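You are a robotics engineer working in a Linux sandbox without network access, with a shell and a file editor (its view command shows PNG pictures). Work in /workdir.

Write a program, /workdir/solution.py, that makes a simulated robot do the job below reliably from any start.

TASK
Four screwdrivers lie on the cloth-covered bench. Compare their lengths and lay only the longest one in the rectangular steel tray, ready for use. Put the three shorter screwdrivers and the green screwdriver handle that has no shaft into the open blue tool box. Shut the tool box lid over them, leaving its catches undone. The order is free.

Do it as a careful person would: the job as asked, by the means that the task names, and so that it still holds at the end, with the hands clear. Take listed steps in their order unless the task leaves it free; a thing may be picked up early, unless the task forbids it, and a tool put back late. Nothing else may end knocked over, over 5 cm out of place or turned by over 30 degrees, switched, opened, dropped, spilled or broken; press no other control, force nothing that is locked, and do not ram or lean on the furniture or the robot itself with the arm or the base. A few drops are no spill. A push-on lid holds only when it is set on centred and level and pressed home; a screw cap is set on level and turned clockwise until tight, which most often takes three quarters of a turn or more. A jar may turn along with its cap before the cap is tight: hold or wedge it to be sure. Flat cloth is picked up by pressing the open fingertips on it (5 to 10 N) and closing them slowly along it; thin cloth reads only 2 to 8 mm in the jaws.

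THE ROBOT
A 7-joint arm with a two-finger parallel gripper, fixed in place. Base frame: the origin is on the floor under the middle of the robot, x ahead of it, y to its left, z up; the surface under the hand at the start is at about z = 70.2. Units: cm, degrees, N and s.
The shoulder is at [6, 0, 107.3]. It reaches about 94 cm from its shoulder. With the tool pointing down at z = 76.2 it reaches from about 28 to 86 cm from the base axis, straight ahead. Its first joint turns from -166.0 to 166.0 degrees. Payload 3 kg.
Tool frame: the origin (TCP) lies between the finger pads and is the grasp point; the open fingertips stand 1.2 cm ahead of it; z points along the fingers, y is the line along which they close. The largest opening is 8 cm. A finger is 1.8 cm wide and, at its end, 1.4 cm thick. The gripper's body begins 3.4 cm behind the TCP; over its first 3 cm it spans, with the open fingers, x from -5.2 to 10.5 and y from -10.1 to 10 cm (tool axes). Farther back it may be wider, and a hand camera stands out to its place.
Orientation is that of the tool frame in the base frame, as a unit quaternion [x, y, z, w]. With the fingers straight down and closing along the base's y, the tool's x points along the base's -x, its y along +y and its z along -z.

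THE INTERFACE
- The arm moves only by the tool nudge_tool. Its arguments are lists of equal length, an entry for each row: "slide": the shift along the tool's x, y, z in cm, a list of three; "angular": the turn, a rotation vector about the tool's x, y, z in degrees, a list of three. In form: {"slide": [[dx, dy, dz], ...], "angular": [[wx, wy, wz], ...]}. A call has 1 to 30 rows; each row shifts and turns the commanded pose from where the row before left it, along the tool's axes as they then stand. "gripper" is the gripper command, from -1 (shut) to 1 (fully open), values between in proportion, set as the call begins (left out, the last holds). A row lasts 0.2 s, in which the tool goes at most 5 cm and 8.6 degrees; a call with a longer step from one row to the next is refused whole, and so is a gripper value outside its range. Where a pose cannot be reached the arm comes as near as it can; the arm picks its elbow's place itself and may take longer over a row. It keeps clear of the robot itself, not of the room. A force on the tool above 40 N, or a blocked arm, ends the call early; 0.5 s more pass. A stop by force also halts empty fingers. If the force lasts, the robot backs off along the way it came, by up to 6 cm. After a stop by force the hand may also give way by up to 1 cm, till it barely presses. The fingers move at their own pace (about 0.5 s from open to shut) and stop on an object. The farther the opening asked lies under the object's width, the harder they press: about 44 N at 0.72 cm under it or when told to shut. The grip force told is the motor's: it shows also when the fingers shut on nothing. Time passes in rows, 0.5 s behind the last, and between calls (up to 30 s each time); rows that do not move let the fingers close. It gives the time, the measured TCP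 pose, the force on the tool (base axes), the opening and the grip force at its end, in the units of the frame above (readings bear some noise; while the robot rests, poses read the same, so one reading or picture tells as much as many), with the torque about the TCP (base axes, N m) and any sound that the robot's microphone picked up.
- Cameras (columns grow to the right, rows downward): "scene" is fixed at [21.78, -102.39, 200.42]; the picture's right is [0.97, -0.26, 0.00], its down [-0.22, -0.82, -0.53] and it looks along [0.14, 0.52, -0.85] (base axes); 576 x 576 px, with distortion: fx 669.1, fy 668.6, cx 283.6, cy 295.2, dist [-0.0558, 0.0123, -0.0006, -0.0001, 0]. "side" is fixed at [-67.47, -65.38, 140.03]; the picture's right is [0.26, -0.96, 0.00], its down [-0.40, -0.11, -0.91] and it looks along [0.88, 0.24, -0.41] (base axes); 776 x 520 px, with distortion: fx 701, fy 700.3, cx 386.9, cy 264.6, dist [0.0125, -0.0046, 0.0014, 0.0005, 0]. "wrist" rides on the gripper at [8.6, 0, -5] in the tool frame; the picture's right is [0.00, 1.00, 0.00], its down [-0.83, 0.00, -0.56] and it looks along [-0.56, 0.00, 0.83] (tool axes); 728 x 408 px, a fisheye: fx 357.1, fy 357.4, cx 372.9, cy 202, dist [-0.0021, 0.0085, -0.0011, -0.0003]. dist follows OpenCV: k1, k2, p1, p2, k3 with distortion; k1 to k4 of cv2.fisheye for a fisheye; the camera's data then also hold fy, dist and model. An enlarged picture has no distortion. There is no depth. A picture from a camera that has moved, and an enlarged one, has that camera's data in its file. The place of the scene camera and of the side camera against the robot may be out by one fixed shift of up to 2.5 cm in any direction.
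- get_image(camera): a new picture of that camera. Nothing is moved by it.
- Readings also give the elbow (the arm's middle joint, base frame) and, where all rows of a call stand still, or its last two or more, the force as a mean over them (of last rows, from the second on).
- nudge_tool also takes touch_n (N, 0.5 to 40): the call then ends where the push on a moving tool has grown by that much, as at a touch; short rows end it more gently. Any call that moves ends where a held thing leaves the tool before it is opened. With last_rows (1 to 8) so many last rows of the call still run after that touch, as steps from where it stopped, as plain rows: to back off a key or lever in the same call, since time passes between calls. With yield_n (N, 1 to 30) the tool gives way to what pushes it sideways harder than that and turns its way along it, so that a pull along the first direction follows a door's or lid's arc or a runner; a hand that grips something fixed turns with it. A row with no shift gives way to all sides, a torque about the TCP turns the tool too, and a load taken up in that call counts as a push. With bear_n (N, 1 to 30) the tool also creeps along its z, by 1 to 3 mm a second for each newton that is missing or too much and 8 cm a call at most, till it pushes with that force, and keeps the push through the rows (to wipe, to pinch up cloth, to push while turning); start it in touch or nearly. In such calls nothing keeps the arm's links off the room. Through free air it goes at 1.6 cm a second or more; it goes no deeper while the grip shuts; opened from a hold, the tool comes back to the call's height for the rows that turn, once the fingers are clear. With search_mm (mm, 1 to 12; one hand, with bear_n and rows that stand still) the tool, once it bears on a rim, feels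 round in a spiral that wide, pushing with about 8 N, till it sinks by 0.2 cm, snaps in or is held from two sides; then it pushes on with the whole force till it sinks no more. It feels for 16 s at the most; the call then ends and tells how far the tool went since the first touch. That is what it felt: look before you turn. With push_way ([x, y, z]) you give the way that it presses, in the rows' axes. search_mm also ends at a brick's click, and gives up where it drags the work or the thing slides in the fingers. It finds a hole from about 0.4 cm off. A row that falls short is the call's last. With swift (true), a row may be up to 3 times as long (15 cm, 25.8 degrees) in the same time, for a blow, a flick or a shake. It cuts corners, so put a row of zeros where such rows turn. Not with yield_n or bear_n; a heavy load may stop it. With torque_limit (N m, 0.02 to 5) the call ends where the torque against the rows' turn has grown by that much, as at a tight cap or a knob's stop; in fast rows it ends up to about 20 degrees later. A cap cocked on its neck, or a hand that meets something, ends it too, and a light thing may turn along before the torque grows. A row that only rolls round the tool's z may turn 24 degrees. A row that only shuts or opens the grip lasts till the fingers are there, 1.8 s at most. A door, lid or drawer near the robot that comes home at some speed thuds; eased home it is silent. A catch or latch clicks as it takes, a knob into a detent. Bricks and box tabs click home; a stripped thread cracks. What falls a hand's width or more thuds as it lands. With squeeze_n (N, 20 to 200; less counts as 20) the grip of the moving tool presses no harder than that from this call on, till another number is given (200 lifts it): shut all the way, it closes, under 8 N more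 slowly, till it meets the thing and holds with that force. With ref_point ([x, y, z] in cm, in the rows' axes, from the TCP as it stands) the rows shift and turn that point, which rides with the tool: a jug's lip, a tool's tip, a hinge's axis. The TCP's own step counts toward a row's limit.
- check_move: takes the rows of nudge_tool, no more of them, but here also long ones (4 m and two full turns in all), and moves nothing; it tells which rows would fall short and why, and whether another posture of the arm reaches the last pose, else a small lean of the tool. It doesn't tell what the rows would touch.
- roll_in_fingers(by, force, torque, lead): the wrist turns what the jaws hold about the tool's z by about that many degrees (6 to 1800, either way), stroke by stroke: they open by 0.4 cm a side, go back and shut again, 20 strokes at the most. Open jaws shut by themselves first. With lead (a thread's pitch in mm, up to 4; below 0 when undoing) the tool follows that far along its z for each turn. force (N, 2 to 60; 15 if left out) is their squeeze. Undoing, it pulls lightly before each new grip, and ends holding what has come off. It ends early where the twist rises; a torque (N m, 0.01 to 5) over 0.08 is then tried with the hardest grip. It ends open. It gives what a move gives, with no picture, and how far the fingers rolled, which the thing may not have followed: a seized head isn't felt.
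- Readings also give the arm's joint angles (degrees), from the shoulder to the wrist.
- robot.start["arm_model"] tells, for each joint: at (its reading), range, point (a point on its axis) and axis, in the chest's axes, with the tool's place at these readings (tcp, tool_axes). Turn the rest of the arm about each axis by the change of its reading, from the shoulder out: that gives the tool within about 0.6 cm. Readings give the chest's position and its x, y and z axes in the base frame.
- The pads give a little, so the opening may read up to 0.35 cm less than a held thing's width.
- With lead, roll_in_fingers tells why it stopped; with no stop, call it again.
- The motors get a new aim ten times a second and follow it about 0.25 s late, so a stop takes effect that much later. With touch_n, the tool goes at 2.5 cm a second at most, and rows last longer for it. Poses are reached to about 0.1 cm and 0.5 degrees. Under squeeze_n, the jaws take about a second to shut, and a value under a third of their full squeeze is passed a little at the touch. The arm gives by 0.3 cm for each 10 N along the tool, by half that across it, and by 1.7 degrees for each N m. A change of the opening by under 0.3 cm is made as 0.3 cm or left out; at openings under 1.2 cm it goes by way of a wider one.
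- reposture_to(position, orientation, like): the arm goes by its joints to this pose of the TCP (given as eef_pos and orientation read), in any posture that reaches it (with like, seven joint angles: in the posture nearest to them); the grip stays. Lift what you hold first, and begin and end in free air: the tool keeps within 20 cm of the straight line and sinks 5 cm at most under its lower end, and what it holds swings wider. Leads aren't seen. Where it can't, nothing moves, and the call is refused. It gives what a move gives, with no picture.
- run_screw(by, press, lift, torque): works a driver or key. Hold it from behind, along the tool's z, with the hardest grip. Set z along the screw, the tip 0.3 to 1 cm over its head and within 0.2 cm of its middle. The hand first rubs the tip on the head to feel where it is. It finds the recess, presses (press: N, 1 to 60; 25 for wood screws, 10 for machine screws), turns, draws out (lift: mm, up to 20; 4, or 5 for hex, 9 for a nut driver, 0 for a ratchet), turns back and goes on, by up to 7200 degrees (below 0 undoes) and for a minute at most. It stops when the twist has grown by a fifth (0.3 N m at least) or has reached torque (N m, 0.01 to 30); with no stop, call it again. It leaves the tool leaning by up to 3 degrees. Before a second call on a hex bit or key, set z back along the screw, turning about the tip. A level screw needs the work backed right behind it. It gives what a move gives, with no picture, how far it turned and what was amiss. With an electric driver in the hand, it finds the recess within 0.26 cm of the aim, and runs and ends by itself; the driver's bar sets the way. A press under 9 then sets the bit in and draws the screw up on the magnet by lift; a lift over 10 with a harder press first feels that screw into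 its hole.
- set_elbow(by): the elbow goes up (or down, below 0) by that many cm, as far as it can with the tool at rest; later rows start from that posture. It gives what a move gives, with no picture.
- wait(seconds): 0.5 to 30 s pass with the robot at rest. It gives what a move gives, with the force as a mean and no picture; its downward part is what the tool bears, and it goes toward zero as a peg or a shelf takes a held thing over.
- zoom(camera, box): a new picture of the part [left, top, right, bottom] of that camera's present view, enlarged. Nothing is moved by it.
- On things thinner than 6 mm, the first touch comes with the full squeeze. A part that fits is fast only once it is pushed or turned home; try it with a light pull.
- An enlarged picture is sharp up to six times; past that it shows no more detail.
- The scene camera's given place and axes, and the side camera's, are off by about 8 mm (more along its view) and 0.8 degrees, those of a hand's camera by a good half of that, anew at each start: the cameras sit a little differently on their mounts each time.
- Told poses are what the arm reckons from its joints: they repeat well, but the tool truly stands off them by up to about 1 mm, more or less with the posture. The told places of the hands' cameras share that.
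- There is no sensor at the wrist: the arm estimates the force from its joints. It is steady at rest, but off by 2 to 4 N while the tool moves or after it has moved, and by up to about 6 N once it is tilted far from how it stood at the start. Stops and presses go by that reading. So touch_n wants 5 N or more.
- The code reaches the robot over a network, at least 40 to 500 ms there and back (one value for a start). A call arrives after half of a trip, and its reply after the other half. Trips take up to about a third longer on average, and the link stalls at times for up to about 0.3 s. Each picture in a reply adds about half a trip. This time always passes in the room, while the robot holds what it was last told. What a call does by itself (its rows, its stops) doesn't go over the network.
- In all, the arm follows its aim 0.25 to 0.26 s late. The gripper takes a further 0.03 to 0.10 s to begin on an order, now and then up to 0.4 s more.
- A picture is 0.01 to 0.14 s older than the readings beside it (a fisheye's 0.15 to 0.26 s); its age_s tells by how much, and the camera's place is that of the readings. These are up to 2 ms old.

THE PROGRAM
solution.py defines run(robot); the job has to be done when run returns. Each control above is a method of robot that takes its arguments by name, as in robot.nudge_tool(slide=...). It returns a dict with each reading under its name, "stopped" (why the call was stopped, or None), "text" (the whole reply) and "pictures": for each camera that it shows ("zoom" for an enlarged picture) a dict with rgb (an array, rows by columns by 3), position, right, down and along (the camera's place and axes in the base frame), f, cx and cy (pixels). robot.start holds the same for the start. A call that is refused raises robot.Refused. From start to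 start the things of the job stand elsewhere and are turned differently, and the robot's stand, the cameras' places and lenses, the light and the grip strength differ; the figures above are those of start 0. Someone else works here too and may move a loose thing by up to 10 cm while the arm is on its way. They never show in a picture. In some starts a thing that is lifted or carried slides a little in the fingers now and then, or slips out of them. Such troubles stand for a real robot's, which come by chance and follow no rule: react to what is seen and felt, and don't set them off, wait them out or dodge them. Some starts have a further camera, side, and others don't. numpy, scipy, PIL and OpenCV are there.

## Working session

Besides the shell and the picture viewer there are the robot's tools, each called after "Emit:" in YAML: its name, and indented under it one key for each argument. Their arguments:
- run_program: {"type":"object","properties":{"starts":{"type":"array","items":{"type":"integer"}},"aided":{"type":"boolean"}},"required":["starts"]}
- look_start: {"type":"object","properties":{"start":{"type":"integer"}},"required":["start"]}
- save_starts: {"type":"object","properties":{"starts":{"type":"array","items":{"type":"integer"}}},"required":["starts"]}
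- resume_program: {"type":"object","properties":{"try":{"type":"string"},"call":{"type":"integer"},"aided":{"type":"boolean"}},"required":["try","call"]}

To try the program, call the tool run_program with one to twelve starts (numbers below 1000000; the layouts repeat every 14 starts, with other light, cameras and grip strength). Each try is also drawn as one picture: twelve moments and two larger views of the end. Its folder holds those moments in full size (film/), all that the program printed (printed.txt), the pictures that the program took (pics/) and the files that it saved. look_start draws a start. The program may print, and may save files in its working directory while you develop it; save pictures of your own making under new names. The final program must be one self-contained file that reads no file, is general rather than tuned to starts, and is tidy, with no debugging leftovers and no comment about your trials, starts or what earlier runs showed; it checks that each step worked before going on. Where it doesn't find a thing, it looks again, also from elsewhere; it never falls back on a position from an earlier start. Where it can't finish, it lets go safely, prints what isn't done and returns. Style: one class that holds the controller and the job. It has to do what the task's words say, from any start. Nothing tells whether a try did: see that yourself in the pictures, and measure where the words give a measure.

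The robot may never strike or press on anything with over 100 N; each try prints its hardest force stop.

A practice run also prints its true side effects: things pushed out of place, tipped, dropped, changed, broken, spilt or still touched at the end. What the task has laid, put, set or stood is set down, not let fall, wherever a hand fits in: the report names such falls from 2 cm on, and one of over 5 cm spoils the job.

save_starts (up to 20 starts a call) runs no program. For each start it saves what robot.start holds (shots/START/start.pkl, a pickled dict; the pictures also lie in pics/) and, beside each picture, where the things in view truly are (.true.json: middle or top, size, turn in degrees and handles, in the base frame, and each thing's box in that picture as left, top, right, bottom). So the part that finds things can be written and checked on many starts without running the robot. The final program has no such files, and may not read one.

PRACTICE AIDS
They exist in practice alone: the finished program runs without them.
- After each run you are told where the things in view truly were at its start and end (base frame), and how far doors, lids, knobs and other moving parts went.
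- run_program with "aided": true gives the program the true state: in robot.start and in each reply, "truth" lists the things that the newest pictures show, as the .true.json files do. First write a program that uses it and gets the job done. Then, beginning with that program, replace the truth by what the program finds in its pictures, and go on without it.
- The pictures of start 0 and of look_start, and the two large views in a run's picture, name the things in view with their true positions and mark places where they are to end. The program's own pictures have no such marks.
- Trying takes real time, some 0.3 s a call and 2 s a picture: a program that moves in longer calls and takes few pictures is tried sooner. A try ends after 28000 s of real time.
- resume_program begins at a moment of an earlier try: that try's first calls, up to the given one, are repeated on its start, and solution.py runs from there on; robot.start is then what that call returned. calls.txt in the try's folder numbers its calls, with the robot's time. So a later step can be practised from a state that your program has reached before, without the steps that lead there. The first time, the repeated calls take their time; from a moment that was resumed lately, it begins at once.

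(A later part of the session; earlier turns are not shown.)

```bash
cd /workdir && sed -n 830,1230p solution.py
```

```text
        return total, self.gaps(balls).min(-1)

    def plan_stop(self, end, beyond):
        """The best joint angles to pass through between a crowded end of a way and a stop beyond."""
        def cost(trial):
            joints = np.stack(list(vars(trial).values()), -1)
            return self.rate_leg(end, joints)[0] + self.rate_leg(joints, beyond)[0], dict(joints=joints)

        spans = np.clip(end + np.outer([-1, 1], [35, 60, 25, 60, 35, 60, 70]), self.low + 5, self.high - 5)
        return self.optimise(cost, 30, 30, **dict(zip('abcdefg', spans.T))).joints

    def plan_way(self, goal):
        """Joint angles to pass through on the way to a goal: straight there, or by way of poses
        that are raised and drawn in over either end. Where that is tight, any stops may serve."""
        ends = np.array([self.state['joint angles'], goal])
        tcp, axes = self.forward(ends)[:2]
        shifts = np.array([(up, back) for up in (0, 4, 8, 13, 19, 26, 34) for back in (0, 9, 20)])
        inward = unit((self.shoulder - tcp) * [1, 1, 0])
        spots = tcp[:, None] + shifts[:, :1] * Z + shifts[:, 1:] * inward[:, None]
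        stops = self.inverse(spots, axes[:, None], ends[:, 2:3])[0]
        stops[:, 0] = ends
        total = (self.rate_leg(ends[0], stops[0])[0][:, None] + self.rate_leg(stops[1], ends[1])[0]
                 + self.rate_leg(stops[0][:, None], stops[1])[0])
        i, j = np.unravel_index(total.argmin(), total.shape)
        way = np.array([ends[0], stops[0, i], stops[1, j], ends[1]])
        costs, gaps = self.rate_leg(way[:-1], way[1:])
        for _ in range(3):
            if gaps.min() > min(gaps[0, 0] - .3, gaps[-1, -1] - .3, 1.6):
                break
            other = way.copy()
            if gaps.argmin() < gaps.size / 2:
                other[1] = self.plan_stop(way[0], way[2])
            else:
                other[2] = self.plan_stop(way[3], way[1])
            other_costs, other_gaps = self.rate_leg(other[:-1], other[1:])
            if other_costs.sum() < costs.sum():
                way, costs, gaps = other, other_costs, other_gaps
        if gaps.min() < min(gaps[0, 0] - .3, 0):
            raise RuntimeError('there is no free way')
        return way

    # ---- Moving ----

    @property
    def tcp(self):
        return np.array(self.state['eef_pos'])

    @property
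    def axes(self):
        return Rotation.from_quat(self.state['orientation']).as_matrix()

    def tip(self):
        return self.gripping(self.state['gripper_width'], self.held)

    def command(self, control, **arguments):
        """Run one control and return why it stopped, if it did. A load that is gone is an error."""
        self.state = control(**arguments)
        if self.held and self.state['gripper_width'] < self.held.tool.rise:
            tool, self.held = self.held.tool, None
            tool.butt = np.append(self.tcp[:2], self.bench + tool.rise)
            raise RuntimeError('it slipped out of the fingers')
        return self.state['stopped']

    def set_fingers(self, opening):
        self.command(self.robot.nudge_tool, slide=[[0, 0, 0]], angular=[[0, 0, 0]],
                     gripper=float(np.clip(opening / 4 - 1, -1, 1)))
        self.command(self.robot.wait, seconds=.5)
        return self.state['gripper_width']

    def swing(self, joints):
        """Go straight to joint angles, or along the same path by rows if the arm refuses.
        Returns whether it got there."""
        tcp, axes = self.forward(np.linspace(self.state['joint angles'], joints, 9)[1:])[:2]
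        try:
            return not self.command(self.robot.reposture_to, position=tcp[-1].tolist(), like=joints.tolist(),
                                    orientation=Rotation.from_matrix(axes[-1]).as_quat().tolist())
        except self.robot.Refused:
            return self.glide(tcp, axes, 20) < 2

    def travel(self, goal):
        """Go to joint angles through free air."""
        way = self.plan_way(goal)
        for first, second in zip(way, way[1:]):
            pieces = int(np.ceil(over(np.abs(second - first) / ([45] * 6 + [150]), .005).max()))
            for joints in np.linspace(first, second, pieces + 1)[1:]:
                if not self.swing(joints):
                    raise RuntimeError('the arm was stopped on its way')

    def glide(self, points, axes, touch, stride=1.5):
        """Move the TCP along straight lines till it's at the last point or feels a push of touch
        newtons. Returns how far it ends from that point."""
        at, facing = self.tcp, self.axes
        slides, turns = [], []
        for point, wanted in zip(points, np.broadcast_to(axes, (len(points), 3, 3))):
            twist = Rotation.from_matrix(facing.T @ wanted).as_rotvec(degrees=True)
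            rows = int(max(np.linalg.norm(point - at) / stride, np.linalg.norm(twist) / 5)) + 1
            for _ in range(rows):
                slides.append(((point - at) @ facing / rows).tolist())
                turns.append((twist / rows).tolist())
                facing = facing @ Rotation.from_rotvec(twist / rows, degrees=True).as_matrix()
            at = point
        for first in range(0, len(slides), 30):
            if self.command(self.robot.nudge_tool, slide=slides[first:first + 30],
                            angular=turns[first:first + 30], touch_n=touch):
                break
        return np.linalg.norm(self.tcp - at)

    def lookout(self, bearing, radius, height, outward, spin=0):
        """A picture from high over the bench, with the camera turned outward from straight down."""
        axes = aim(bearing + spin + 180, CAMERA_PITCH - outward)
        place = np.append(self.shoulder[:2], self.bench + height) + radius * turn(Z, bearing)[:, 0]
        self.travel(self.inverse(place - axes @ CAMERA, axes, 0.)[0])
        return self.photo()

    def look_at(self, point, distance, bearing):
        self.travel(self.plan_look(point, distance, bearing))
        return self.photo()

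    def bearing(self, point):
        return np.degrees(np.arctan2(*(point - self.shoulder)[1::-1]))

    # ---- Looking about ----

    def sweep(self, bearings):
        """A near and a far row of pictures round the robot, and the middle and reach of what they show."""
        near = [self.lookout(bearing, 40, 48, 10) for bearing in bearings]
        far = [self.lookout(bearing, 47, 52, 36) for bearing in reversed(bearings)][::-1]
        sides = 90 * np.sin(np.radians([bearings[0] - 15, bearings[-1] + 5]))
        return near, far, np.array([54, sides.mean(), self.bench]), (42, np.ptp(sides) / 2)

    def survey(self):
        """Calibrate, map the room and find all things of the job."""
        self.set_fingers(0)
        spun = [self.lookout(-40, 34, 42, 10, 45), self.lookout(-40, 40, 38, 0, -50)]
        for bearings in SWEEPS:
            near, far, centre, reach = self.sweep(bearings)
            self.calibrate(spun + near[1::2] + far[2::3])
            self.map_room([*zip(near, near[1:]), *zip(far, far[1:])])
            views = near + far
            if self.find_box(views, centre + 10 * X, np.add(reach, 12)) and self.find_tray(views, centre, reach):
                break
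        else:
            raise RuntimeError('the tool box or the tray is not to be seen')
        spots = [self.find_tool(tool, views, centre, reach) for tool in self.tools]
        for tool in self.tools:
            if tool.seen and tool.shaft:
                tool.length = self.measure(tool, views)
        self.map_clutter()
        for tool, spot in zip(self.tools, spots):
            if (not tool.seen or tool.shaft and tool.length < 1.4 * tool.handle) and not self.seek(tool, spot):
                raise RuntimeError(f'the {tool.colour} tool is not to be seen')

    def inspect(self, tool, spot):
        """Look for a tool about a spot, from three sides."""
        self.update_field()
        views = [self.look_at(spot, 34, self.bearing(spot) + side) for side in (180, 60, -60)]
        found = self.find_tool(tool, views, spot, 16)
        if tool.seen and tool.shaft and self.support(found) == self.bench:
            tool.length = max(tool.length, self.measure(tool, views))
        return tool.seen

    def seek(self, tool, spot):
        """Find a tool again: about a spot, in the box and the tray, then all over the bench."""
        if any(self.inspect(tool, place) for place in (spot, self.box.place, self.tray.place)):
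            return True
        for bearings in SWEEPS:
            near, far, centre, reach = self.sweep(bearings)
            if self.inspect(tool, self.find_tool(tool, near + far, centre, reach)):
                return True
        return False

    def check_tray(self):
        """Take the tray's place anew, and return the views."""
        views = self.look_into(self.tray)
        self.find_tray(views, self.tray.place, 12, .25)
        return views

    def check_box(self):
        """Take the box's place and its lid's angle anew."""
        box = self.box
        self.update_field()
        views = [self.lookout(self.bearing(box.place) + side, 47, 50, 36) for side in (-16, 0, 16)]
        pose = self.fit_box(views, box.place + 14 * Z,
                            [(*box.place[:2], box.yaw, angle) for angle in (box.lid, 0, 50, 100)])
        if pose is None:
            raise RuntimeError('the tool box is not to be seen')
        box.place, box.yaw, box.lid = np.append(pose[:2], self.bench), *pose[2:]

    def look_into(self, holder):
        self.update_field()
        return [self.look_at(holder.place, 34, self.bearing(holder.place) + side) for side in (90, -90)]

    def tray_stayed(self):
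        """Whether the tray is still seen where it was."""
        score, place, yaw = self.match_tray([self.photo()], self.tray.place, 12)
        moved = np.linalg.norm((place - self.tray.place)[:2])
        return score > .2 and moved < 2 and abs((yaw - self.tray.yaw + 90) % 180 - 90) < 6

    def tool_stayed(self, tool):
        """Whether a tool is still seen where it was. Only a steep view tells its place anew."""
        view, middle, butt, yaw = self.photo(), self.middle(tool), tool.butt, tool.yaw
        self.find_tool(tool, [view], middle, 12, expected=True)
        moved = np.linalg.norm(self.middle(tool) - middle)
        if unit(view.place - middle)[2] > .76:
            tool.seen &= moved < 1.2 and abs((tool.yaw - yaw + 180) % 360 - 180) < 14
        elif moved < 3.5:
            tool.butt, tool.yaw = butt, yaw
        else:
            tool.seen = False
        return tool.seen

    @staticmethod
    def middle(tool):
        return tool.butt + tool.handle / 2 * turn(Z, tool.yaw)[:, 0]

    def at_home(self, tool):
        """Whether a tool was last seen lying wholly inside the tray or box that it belongs in."""
        span = [0, tool.length] if tool.home is self.tray else [tool.handle / 2]
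        return tool.seen and self.margin(tool.home, tool.butt + np.outer(span, turn(Z, tool.yaw)[:, 0])).min() > .4

    # ---- The job ----

    def plan(self, tool):
        self.update_field(without=tool)
        return self.plan_transfer(tool, tool.slot, self.held)

    def go_over(self, grip, stance):
        """Go to a pose over a stance, and return its TCP."""
        hover = self.plan_hover(grip, stance)
        self.travel(hover.joints)
        return hover.tcp

    def shove(self, tool):
        """Roll a tool away from what hems it in. False if there is no way to."""
        plan = self.plan_shove(tool)
        if plan.cost > COST_LIMIT or self.at_home(tool):
            return False
        stance = plan.stance
        self.set_fingers(0)
        hover = self.go_over(plan.grip, stance)
        tool.seen, self.blocked = False, []
        if self.glide([stance.near, stance.tcp], stance.axes, 9) < .6:
            self.command(self.robot.nudge_tool, slide=[(plan.shift @ stance.axes / 14).tolist()] * 14,
                         angular=[[0, 0, 0]] * 14, bear_n=5)
        self.glide([self.tcp + 3 * Z, hover], stance.axes, 20)
        return True

    def pick(self, tool, wary):
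        """Go over a tool, make sure of its place if wary, and lift it. Returns the plan for it,
        or None if it had to be rolled free first."""
        plan = self.plan(tool)
        if (plan.pick.gap < 0 or len(self.blocked) > 1) and self.shove(tool):
            return None
        if plan.cost > COST_LIMIT:
            raise RuntimeError('the hand has no room')
        self.set_fingers(plan.pick.opening)
        hover = self.go_over(plan.grip, plan.pick)
        if wary and not self.tool_stayed(tool):
            raise RuntimeError('it is not where it was')
        pick = plan.pick = self.rate_pick(plan.grip, *plan.pick.choice)
        tool.seen = tool.laid = False
        reached = self.glide([pick.near, pick.tcp], pick.axes, 9) < .4
        if reached and 2 * tool.rise - .6 < self.set_fingers(0) < 2 * tool.radius + .5:
            self.held, self.blocked = plan.grip, []
        else:
            self.blocked.append(pick)
            self.set_fingers(pick.opening)
        self.glide([pick.near, hover], pick.axes, 20)
        if not self.held:
            raise RuntimeError('the fingers missed it')
        return plan

    def put(self, stance, hover, slack):
        """Set the held tool down if the hand gets that close to the stance, and look how it lies."""
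        tool = self.held.tool
        if self.glide([stance.near, stance.tcp], stance.axes, 9) < slack:
            self.held, self.blocked, tool.laid = None, [], True
            self.set_fingers(self.state['gripper_width'] + .9)
        self.glide([stance.near, hover], stance.axes, 20)
        if self.held:
            self.blocked.append(stance)
            raise RuntimeError('it met something on the way down')
        tool.butt, tool.yaw = stance.butt, np.degrees(np.arctan2(*stance.tool_axes[1::-1, 0]))
        self.find_tool(tool, [self.photo()], self.middle(tool), 10, expected=True)

    def deliver(self, plan):
        """Set the held tool down where it belongs, looking at that place anew after a failure."""
        tool, put = plan.grip.tool, plan.put
        look_again = self.check_tray if tool.home is self.tray else self.check_box
        for attempt in range(3):
            try:
                if attempt:
                    look_again()
                    put = self.plan(tool).put
                if put.cost > COST_LIMIT:
                    raise RuntimeError('the hand has no room')
                hover = self.go_over(plan.grip, put)
                if tool.home is self.tray and not attempt and not self.tray_stayed():
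                    raise RuntimeError('the tray is not where it was')
                return self.put(put, hover, 1.5 + attempt / 2)
            except RuntimeError as trouble:
                if not self.held:
                    raise
                print(f'The {tool.colour} tool: {trouble}.')
        self.lay_back(plan.pick)

    def lay_back(self, pick):
        """Lay the held tool where it was taken from, or else lower it till it's borne."""
        try:
            self.put(pick, self.go_over(self.held, pick), 3)
        except RuntimeError:
            if self.held:
                self.glide([np.append(self.tcp[:2], self.bench)], self.axes, 9)
                self.held = None
                self.set_fingers(pick.opening)
                self.glide([self.tcp + 8 * Z], self.axes, 20)
        self.blocked = []

    def stow(self, tool):
        """Bring a tool to where it belongs, starting over after any mishap. One that fell there
        is taken up again and set down."""
        self.blocked = []
        for attempt in range(12):
            try:
                if not tool.seen and not self.seek(tool, self.middle(tool)):
                    return
                if tool.laid and self.at_home(tool):
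                    return
                if plan := self.pick(tool, wary=attempt % 3 < 2):
                    self.deliver(plan)
            except RuntimeError as trouble:
                print(f'The {tool.colour} tool: {trouble}.')

    def check_stowed(self):
        """Look for each tool once more where it belongs."""
        try:
            in_tray = self.check_tray()
            self.check_box()
            in_box = self.look_into(self.box)
            for tool in self.tools:
                views = in_tray if tool.home is self.tray else in_box
                self.find_tool(tool, views, self.middle(tool), 12, expected=True)
        except RuntimeError as trouble:
            print(f'The last look: {trouble}.')

    def shut_lid(self):
        """Pinch a keeper, lead the lid down and let go, till the lid is seen to be shut."""
        for _ in range(4):
            try:
                self.check_box()
                if self.box.lid < 6:
                    return True
                self.update_field(lid=False)
                plan = self.plan_lid()
                if plan.cost > COST_LIMIT:
                    raise RuntimeError('the hand has no room')
                self.update_field()
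                self.set_fingers(KEEPER_WIDTH + 2)
                self.travel(plan.start)
                reached = self.glide(plan.tcp[:1], plan.axes[:1], 9) < .4
                if reached and abs(self.set_fingers(0) - KEEPER_WIDTH) < .5:
                    self.glide(plan.tcp[1:], plan.axes[1:], 25)
                    self.box.lid = 0.
                self.set_fingers(KEEPER_WIDTH + 2)
                self.glide([self.tcp - 6 * self.axes[:, 2]], self.axes, 20)
            except RuntimeError as trouble:
                print(f'The lid: {trouble}.')
        return False

    def work(self):
        self.survey()
        longest = max((tool for tool in self.tools if tool.shaft), key=lambda tool: tool.length)
        rest = sorted((tool for tool in self.tools if tool is not longest), key=lambda tool: tool.radius)
        longest.home = self.tray
        for tool, slot in zip(rest, SLOTS):
            tool.home, tool.slot = self.box, slot * np.sign(turn(Z, self.box.yaw)[1, 0])
        left = [longest, *rest]
        for _ in range(3):
            for tool in left:
                self.stow(tool)
            self.check_stowed()
            left = [tool for tool in (longest, *rest) if not self.at_home(tool)]
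            if not left:
                break
        for tool in left:
            print(f'Not done: the {tool.colour} tool was not seen lying in the {tool.home.name}.')
        if not self.shut_lid():
            print('Not done: the lid is not shut.')

    def run(self):
        try:
            self.work()
        except (RuntimeError, self.robot.Refused) as trouble:
            print(f'Not done: the tools are not all stowed and the lid is not shut, as {trouble}.')


def run(robot):
    Job(robot).run()
```

Emit:
run_program:
  starts: [200,201,202,203,204,205,206]
  aided: false

```text
start 200: the program ran to its end; ended at 496 s after 218 calls; force stops 0; side effects: none; picture: runs/035_start200/film.png
truly, at the start (base frame, cm): large screwdriver middle [21.4, -36.2, 71.5], turned 86.0 degrees; tool tray top [56.0, -30.0, 70.6], turned -88.0 degrees; thin screwdriver middle [38.7, -37.1, 70.9], turned -20.0 degrees; toolbox top [79.0, 1.5, 70.6], turned -90.0 degrees; short screwdriver middle [38.8, -19.1, 71.1], turned 0.0 degrees; stubby screwdriver middle [37.0, -61.5, 71.8], turned -30.0 degrees; screwdriver handle middle [38.6, -71.7, 71.3], turned -118.0 degrees; tool box lid middle [92.7, 1.5, 88.8], turned to 92.6 degrees (shut 0.0, open 105.0); spray bottle trigger middle [51.8, 16.4, 92.7], turned to -0.0 degrees (shut 0.0, open 20.0); steel tumbler middle [59.0, -9.5, 75.2], turned -90.0 degrees; tool box right catch middle [67.5, -8.5, 76.7], turned to 80.0 degrees (shut 0.0, open 80.0); steel tray middle [56.0, -30.0, 71.6], turned -88.0 degrees
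truly, at the end (base frame, cm): large screwdriver middle [56.0, -30.1, 71.9], turned -63.0 degrees; tool tray top [56.0, -30.0, 70.6], turned -88.0 degrees; thin screwdriver middle [78.4, 8.1, 71.3], turned 13.0 degrees; short screwdriver middle [78.0, 3.1, 71.5], turned 3.0 degrees; stubby screwdriver middle [76.7, -4.6, 72.2], turned -8.0 degrees; screwdriver handle middle [80.0, -1.4, 71.7], turned -19.0 degrees; tool box lid middle [78.6, 1.5, 83.8], turned to -0.0 degrees (shut 0.0, open 105.0); spray bottle trigger middle [51.8, 16.4, 92.7], turned to -0.0 degrees (shut 0.0, open 20.0); kitchen scale tare button middle [60.1, 40.0, 89.9], slid to -0.0 (shut 0.0, open 0.2); spray bottle middle [55.0, 14.5, 83.7], turned -30.0 degrees; bulb switch rocker middle [86.8, 0.0, 134.3], turned to 7.0 degrees (shut -7.0, open 7.0); tool box left catch middle [67.4, 11.6, 76.7], turned to 80.0 degrees (shut 0.0, open 80.0); kitchen scale middle [68.7, 45.5, 88.9], turned -90.0 degrees
truly, parts that move: tool box lid turns from 0 (shut) to 105 (open) degrees: 92.6 at the start, -0 to 92.9 on the way, -0 at the end; spray bottle trigger turns from 0 (shut) to 20 (open) degrees: -0 at the start, -0 to -0 on the way, -0 at the end; tool box right catch turns from 0 (shut) to 80 (open) degrees: 80 at the start, 80 to 80 on the way, 80 at the end; tool box left catch turns from 0 (shut) to 80 (open) degrees: 80 at the start, 80 to 80 on the way, 80 at the end; kitchen scale tare button slides from 0 (shut) to 2 (open) mm: -0 at the start, -0 to -0 on the way, -0 at the end; bulb switch rocker turns from -7 (shut) to 7 (open) degrees: 7 at the start, 7 to 7 on the way, 7 at the end

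start 201: the program ran to its end; ended at 537 s after 232 calls; force stops 1, the hardest at 40 N; side effects: none; picture: runs/035_start201/film.png
truly, at the start (base frame, cm): large screwdriver middle [31.1, -28.4, 71.5], turned -109.0 degrees; tool tray top [58.7, -33.3, 70.6], turned 76.0 degrees; thin screwdriver middle [44.2, -39.3, 70.9], turned -88.0 degrees; toolbox top [81.8, 5.8, 70.6], turned -83.0 degrees; short screwdriver middle [49.8, -9.0, 71.1], turned 149.0 degrees; stubby screwdriver middle [35.6, -48.3, 71.8], turned 17.0 degrees; screwdriver handle middle [46.9, -59.1, 71.3], turned 154.0 degrees; tool box lid middle [97.2, 7.6, 87.6], turned to 105.0 degrees (shut 0.0, open 105.0); spray bottle trigger middle [53.7, 18.9, 92.7], turned to -0.0 degrees (shut 0.0, open 20.0); spray bottle middle [56.9, 17.0, 83.7], turned -30.0 degrees; steel tumbler middle [60.9, -7.0, 75.2], turned -90.0 degrees
truly, at the end (base frame, cm): large screwdriver middle [59.2, -32.5, 71.9], turned -126.0 degrees; tool tray top [58.7, -33.3, 70.6], turned 76.0 degrees; thin screwdriver middle [80.4, 12.4, 71.3], turned 24.0 degrees; short screwdriver middle [80.9, 6.7, 71.5], turned 176.0 degrees; stubby screwdriver middle [80.0, -1.0, 72.2], turned 0.0 degrees; screwdriver handle middle [82.0, 2.1, 71.7], turned 166.0 degrees; tool box lid middle [81.5, 6.0, 83.8], turned to -0.0 degrees (shut 0.0, open 105.0); spray bottle trigger middle [53.7, 18.9, 92.7], turned to -0.0 degrees (shut 0.0, open 20.0); kitchen scale tare button middle [65.1, 40.0, 89.9], slid to -0.0 (shut 0.0, open 0.2); spray bottle middle [56.9, 17.0, 83.7], turned -30.0 degrees; kitchen scale middle [73.7, 45.5, 88.9], turned -90.0 degrees; tool box left catch middle [69.1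, 14.6, 76.7], turned to 80.0 degrees (shut 0.0, open 80.0)
truly, parts that move: tool box lid turns from 0 (shut) to 105 (open) degrees: 105 at the start, -0 to 105 on the way, -0 at the end; spray bottle trigger turns from 0 (shut) to 20 (open) degrees: -0 at the start, -0 to -0 on the way, -0 at the end; tool box right catch turns from 0 (shut) to 80 (open) degrees: 80 at the start, 80 to 80 on the way, 80 at the end; tool box left catch turns from 0 (shut) to 80 (open) degrees: 80 at the start, 80 to 80 on the way, 80 at the end; kitchen scale tare button slides from 0 (shut) to 2 (open) mm: -0 at the start, -0 to -0 on the way, -0 at the end
The blue tool: the fingers missed it.

start 202: the program ran to its end; ended at 508 s after 233 calls; force stops 0; side effects: none; picture: runs/035_start202/film.png
truly, at the start (base frame, cm): large screwdriver middle [28.8, -21.7, 71.5], turned -110.0 degrees; tool tray top [62.8, -28.9, 70.6], turned 179.0 degrees; thin screwdriver middle [37.2, -34.4, 70.9], turned 91.0 degrees; toolbox top [84.0, 5.3, 70.6], turned -90.0 degrees; short screwdriver middle [45.5, -11.3, 71.1], turned -165.0 degrees; stubby screwdriver middle [59.5, -52.3, 71.8], turned -68.0 degrees; screwdriver handle middle [45.2, -64.4, 71.3], turned 81.0 degrees; tool box lid middle [97.7, 5.3, 88.8], turned to 92.6 degrees (shut 0.0, open 105.0)
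truly, at the end (base frame, cm): large screwdriver middle [62.1, -28.8, 71.9], turned -25.0 degrees; tool tray top [62.8, -28.9, 70.6], turned 179.0 degrees; thin screwdriver middle [83.4, 11.2, 71.3], turned 12.0 degrees; toolbox top [83.9, 5.1, 70.6], turned -90.0 degrees; short screwdriver middle [82.8, 6.3, 71.5], turned -2.0 degrees; stubby screwdriver middle [81.3, -1.6, 72.2], turned -4.0 degrees; screwdriver handle middle [84.5, 1.5, 71.7], turned 160.0 degrees; tool box lid middle [83.7, 5.1, 83.8], turned to -0.0 degrees (shut 0.0, open 105.0); spray bottle trigger middle [56.8, 20.1, 92.7], turned to -0.0 degrees (shut 0.0, open 20.0); spray bottle middle [60.0, 18.2, 83.7], turned -30.0 degrees; kitchen scale tare button middle [65.1, 45.0, 89.9], slid to -0.0 (shut 0.0, open 0.2); tool box left catch middle [72.4, 15.1, 76.7], turned to 80.0 degrees (shut 0.0, open 80.0); kitchen scale middle [73.7, 50.5, 88.9], turned -90.0 degrees
truly, parts that move: tool box lid turns from 0 (shut) to 105 (open) degrees: 92.6 at the start, -0 to 92.8 on the way, -0 at the end; spray bottle trigger turns from 0 (shut) to 20 (open) degrees: -0 at the start, -0 to -0 on the way, -0 at the end; tool box right catch turns from 0 (shut) to 80 (open) degrees: 80 at the start, 80 to 80 on the way, 80 at the end; tool box left catch turns from 0 (shut) to 80 (open) degrees: 80 at the start, 80 to 80 on the way, 80 at the end; kitchen scale tare button slides from 0 (shut) to 2 (open) mm: -0 at the start, -0 to -0 on the way, -0 at the end

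start 203: the program ran to its end; ended at 470 s after 222 calls; force stops 0; side effects: none; picture: runs/035_start203/film.png
truly, at the start (base frame, cm): large screwdriver middle [30.7, -10.9, 71.5], turned -122.0 degrees; tool tray top [57.2, -16.9, 70.6], turned -92.0 degrees; thin screwdriver middle [45.5, -13.3, 70.9], turned 82.0 degrees; toolbox top [81.1, 19.0, 70.6], turned -90.0 degrees; short screwdriver middle [50.2, 5.4, 71.1], turned -180.0 degrees; stubby screwdriver middle [49.1, -42.3, 71.8], turned -30.0 degrees; screwdriver handle middle [38.9, -57.5, 71.3], turned 110.0 degrees; tool box lid middle [96.6, 19.0, 87.6], turned to 105.0 degrees (shut 0.0, open 105.0); spray bottle trigger middle [53.9, 33.8, 92.7], turned to -0.0 degrees (shut 0.0, open 20.0)
truly, at the end (base frame, cm): large screwdriver middle [57.4, -17.1, 71.9], turned -115.0 degrees; tool tray top [57.2, -16.9, 70.6], turned -92.0 degrees; thin screwdriver middle [80.4, 24.4, 71.3], turned 17.0 degrees; short screwdriver middle [81.3, 18.6, 71.5], turned 160.0 degrees; stubby screwdriver middle [78.3, 10.3, 72.2], turned -4.0 degrees; screwdriver handle middle [81.4, 13.7, 71.7], turned -18.0 degrees; tool box lid middle [81.0, 18.7, 83.8], turned to -0.0 degrees (shut 0.0, open 105.0); spray bottle trigger middle [53.9, 33.8, 92.7], turned to -0.0 degrees (shut 0.0, open 20.0); spray bottle middle [57.1, 32.0, 83.7], turned -30.0 degrees; kitchen scale tare button middle [65.1, 55.0, 89.9], slid to -0.0 (shut 0.0, open 0.2); tool box left catch middle [69.5, 28.4, 76.7], turned to 80.0 degrees (shut 0.0, open 80.0); bulb switch rocker middle [91.8, 15.0, 134.3], turned to 7.0 degrees (shut -7.0, open 7.0); grease tin middle [55.1, 18.0, 71.6], turned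 -80.0 degrees
truly, parts that move: tool box lid turns from 0 (shut) to 105 (open) degrees: 105 at the start, -0 to 105 on the way, -0 at the end; spray bottle trigger turns from 0 (shut) to 20 (open) degrees: -0 at the start, -0 to -0 on the way, -0 at the end; tool box right catch turns from 0 (shut) to 80 (open) degrees: 80 at the start, 80 to 80 on the way, 80 at the end; tool box left catch turns from 0 (shut) to 80 (open) degrees: 80 at the start, 80 to 80 on the way, 80 at the end; bulb switch rocker turns from -7 (shut) to 7 (open) degrees: 7 at the start, 7 to 7 on the way, 7 at the end; kitchen scale tare button slides from 0 (shut) to 2 (open) mm: -0 at the start, -0 to -0 on the way, -0 at the end

start 204: the program ran to its end; ended at 550 s after 221 calls; force stops 0; side effects: none; picture: runs/035_start204/film.png
truly, at the start (base frame, cm): large screwdriver middle [31.9, -35.9, 71.5], turned -109.0 degrees; tool tray top [50.6, -34.1, 70.6], turned -106.0 degrees; thin screwdriver middle [32.4, -15.6, 70.9], turned 56.0 degrees; toolbox top [75.7, 4.0, 70.6], turned -90.0 degrees; short screwdriver middle [44.9, -8.9, 71.1], turned 150.0 degrees; stubby screwdriver middle [23.4, -56.1, 71.8], turned -102.0 degrees; screwdriver handle middle [44.5, -56.2, 71.3], turned -14.0 degrees; tool box lid middle [91.2, 4.0, 87.6], turned to 105.0 degrees (shut 0.0, open 105.0); spray bottle trigger middle [48.6, 18.9, 92.7], turned to -0.0 degrees (shut 0.0, open 20.0); spray bottle middle [51.8, 17.0, 83.7], turned -30.0 degrees
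truly, at the end (base frame, cm): large screwdriver middle [51.0, -33.5, 71.9], turned -131.0 degrees; tool tray top [50.6, -34.1, 70.6], turned -106.0 degrees; thin screwdriver middle [75.4, 10.1, 71.3], turned 13.0 degrees; toolbox top [76.2, 4.1, 70.6], turned -89.0 degrees; short screwdriver middle [74.6, 4.5, 71.5], turned -20.0 degrees; stubby screwdriver middle [75.4, -4.1, 72.2], turned 146.0 degrees; screwdriver handle middle [74.6, 0.0, 71.7], turned 155.0 degrees; tool box lid middle [76.0, 4.1, 83.8], turned to -0.0 degrees (shut 0.0, open 105.0); spray bottle trigger middle [48.6, 18.9, 92.7], turned to -0.0 degrees (shut 0.0, open 20.0); kitchen scale tare button middle [60.1, 40.0, 89.9], slid to -0.0 (shut 0.0, open 0.2); spray bottle middle [51.8, 17.0, 83.7], turned -30.0 degrees; kitchen scale middle [68.7, 45.5, 88.9], turned -90.0 degrees; tool box left catch middle [64.6, 13.9, 76.7], turned to 80.0 degrees (shut 0.0, open 80.0)
truly, parts that move: tool box lid turns from 0 (shut) to 105 (open) degrees: 105 at the start, -0 to 105 on the way, -0 at the end; spray bottle trigger turns from 0 (shut) to 20 (open) degrees: -0 at the start, -0 to -0 on the way, -0 at the end; tool box right catch turns from 0 (shut) to 80 (open) degrees: 80 at the start, 80 to 80 on the way, 80 at the end; tool box left catch turns from 0 (shut) to 80 (open) degrees: 80 at the start, 80 to 80 on the way, 80 at the end; kitchen scale tare button slides from 0 (shut) to 2 (open) mm: -0 at the start, -0 to -0 on the way, -0 at the end

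start 205: the program ran to its end; ended at 544 s after 229 calls; force stops 0; side effects: none; picture: runs/035_start205/film.png
truly, at the start (base frame, cm): large screwdriver middle [21.8, -28.2, 71.5], turned -95.0 degrees; tool tray top [54.0, -27.2, 70.6], turned 0.0 degrees; thin screwdriver middle [31.6, -33.4, 70.9], turned 80.0 degrees; short screwdriver middle [39.6, -11.7, 71.1], turned 161.0 degrees; stubby screwdriver middle [46.7, -43.1, 71.8], turned -109.0 degrees; screwdriver handle middle [30.7, -58.4, 71.3], turned -13.0 degrees; tool box lid middle [64.6, 8.3, 87.6], turned to 105.0 degrees (shut 0.0, open 105.0)
truly, at the end (base frame, cm): large screwdriver middle [54.9, -27.8, 71.9], turned 155.0 degrees; tool tray top [54.0, -27.2, 70.6], turned 0.0 degrees; thin screwdriver middle [80.2, 13.5, 71.3], turned -31.0 degrees; short screwdriver middle [79.2, 8.4, 71.5], turned -51.0 degrees; stubby screwdriver middle [79.4, 0.3, 72.2], turned -35.0 degrees; screwdriver handle middle [77.9, 5.1, 71.7], turned 153.0 degrees; tool box lid middle [80.2, 9.3, 83.8], turned to -0.0 degrees (shut 0.0, open 105.0); spray bottle trigger middle [51.8, 21.8, 92.7], turned to -0.0 degrees (shut 0.0, open 20.0); kitchen scale tare button middle [60.1, 40.0, 89.9], slid to -0.0 (shut 0.0, open 0.2); spray bottle middle [55.0, 20.0, 83.7], turned -30.0 degrees; kitchen scale middle [68.7, 45.5, 88.9], turned -90.0 degrees; bulb switch rocker middle [86.8, 0.0, 134.3], turned to 7.0 degrees (shut -7.0, open 7.0)
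truly, parts that move: tool box lid turns from 0 (shut) to 105 (open) degrees: 105 at the start, -0 to 105 on the way, -0 at the end; spray bottle trigger turns from 0 (shut) to 20 (open) degrees: -0 at the start, -0 to -0 on the way, -0 at the end; bulb switch rocker turns from -7 (shut) to 7 (open) degrees: 7 at the start, 7 to 7 on the way, 7 at the end; kitchen scale tare button slides from 0 (shut) to 2 (open) mm: -0 at the start, -0 to -0 on the way, -0 at the end; tool box left catch turns from 0 (shut) to 80 (open) degrees: 80 at the start, 80 to 80 on the way, 80 at the end; tool box right catch turns from 0 (shut) to 80 (open) degrees: 80 at the start, 80 to 80 on the way, 80 at the end; top right chest drawer slides from 0 (shut) to 343 (open) mm: 0 at the start, 0 to 0 on the way, 0 at the end

start 206: the program ran to its end; ended at 526 s after 217 calls; force stops 0; side effects: none; picture: runs/035_start206/film.png
truly, at the start (base frame, cm): large screwdriver middle [32.7, -34.3, 71.5], turned -90.0 degrees; tool tray top [62.9, -46.0, 70.6], turned -133.0 degrees; thin screwdriver middle [42.5, -46.3, 70.9], turned -61.0 degrees; toolbox top [84.0, -7.8, 70.6], turned -90.0 degrees; short screwdriver middle [50.6, -26.4, 71.1], turned 5.0 degrees; stubby screwdriver middle [31.5, -77.2, 71.8], turned -20.0 degrees; screwdriver handle middle [45.9, -72.0, 71.3], turned -162.0 degrees; tool box lid middle [97.7, -7.8, 88.8], turned to 92.6 degrees (shut 0.0, open 105.0)
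truly, at the end (base frame, cm): large screwdriver middle [63.2, -45.3, 71.9], turned -109.0 degrees; tool tray top [62.9, -46.0, 70.6], turned -133.0 degrees; thin screwdriver middle [84.2, -0.6, 71.3], turned -24.0 degrees; short screwdriver middle [82.8, -6.5, 71.5], turned 12.0 degrees; stubby screwdriver middle [82.7, -15.9, 72.2], turned -5.0 degrees; screwdriver handle middle [85.6, -11.5, 71.7], turned 163.0 degrees; tool box lid middle [84.0, -8.0, 83.8], turned to -0.0 degrees (shut 0.0, open 105.0); spray bottle trigger middle [56.8, 7.0, 92.7], turned to -0.0 degrees (shut 0.0, open 20.0); kitchen scale tare button middle [65.1, 25.0, 89.9], slid to -0.0 (shut 0.0, open 0.2); kitchen scale middle [73.7, 30.5, 88.9], turned -90.0 degrees; spray bottle middle [60.0, 5.2, 83.7], turned -30.0 degrees; tool box left catch middle [72.5, 1.7, 76.7], turned to 80.0 degrees (shut 0.0, open 80.0); bulb switch rocker middle [91.7, -15.0, 134.3], turned to 7.0 degrees (shut -7.0, open 7.0)
truly, parts that move: tool box lid turns from 0 (shut) to 105 (open) degrees: 92.6 at the start, -0 to 92.9 on the way, -0 at the end; spray bottle trigger turns from 0 (shut) to 20 (open) degrees: -0 at the start, -0 to -0 on the way, -0 at the end; tool box right catch turns from 0 (shut) to 80 (open) degrees: 80 at the start, 80 to 80 on the way, 80 at the end; tool box left catch turns from 0 (shut) to 80 (open) degrees: 80 at the start, 80 to 80 on the way, 80 at the end; kitchen scale tare button slides from 0 (shut) to 2 (open) mm: -0 at the start, -0 to -0 on the way, -0 at the end; bulb switch rocker turns from -7 (shut) to 7 (open) degrees: 7 at the start, 7 to 7 on the way, 7 at the end
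```

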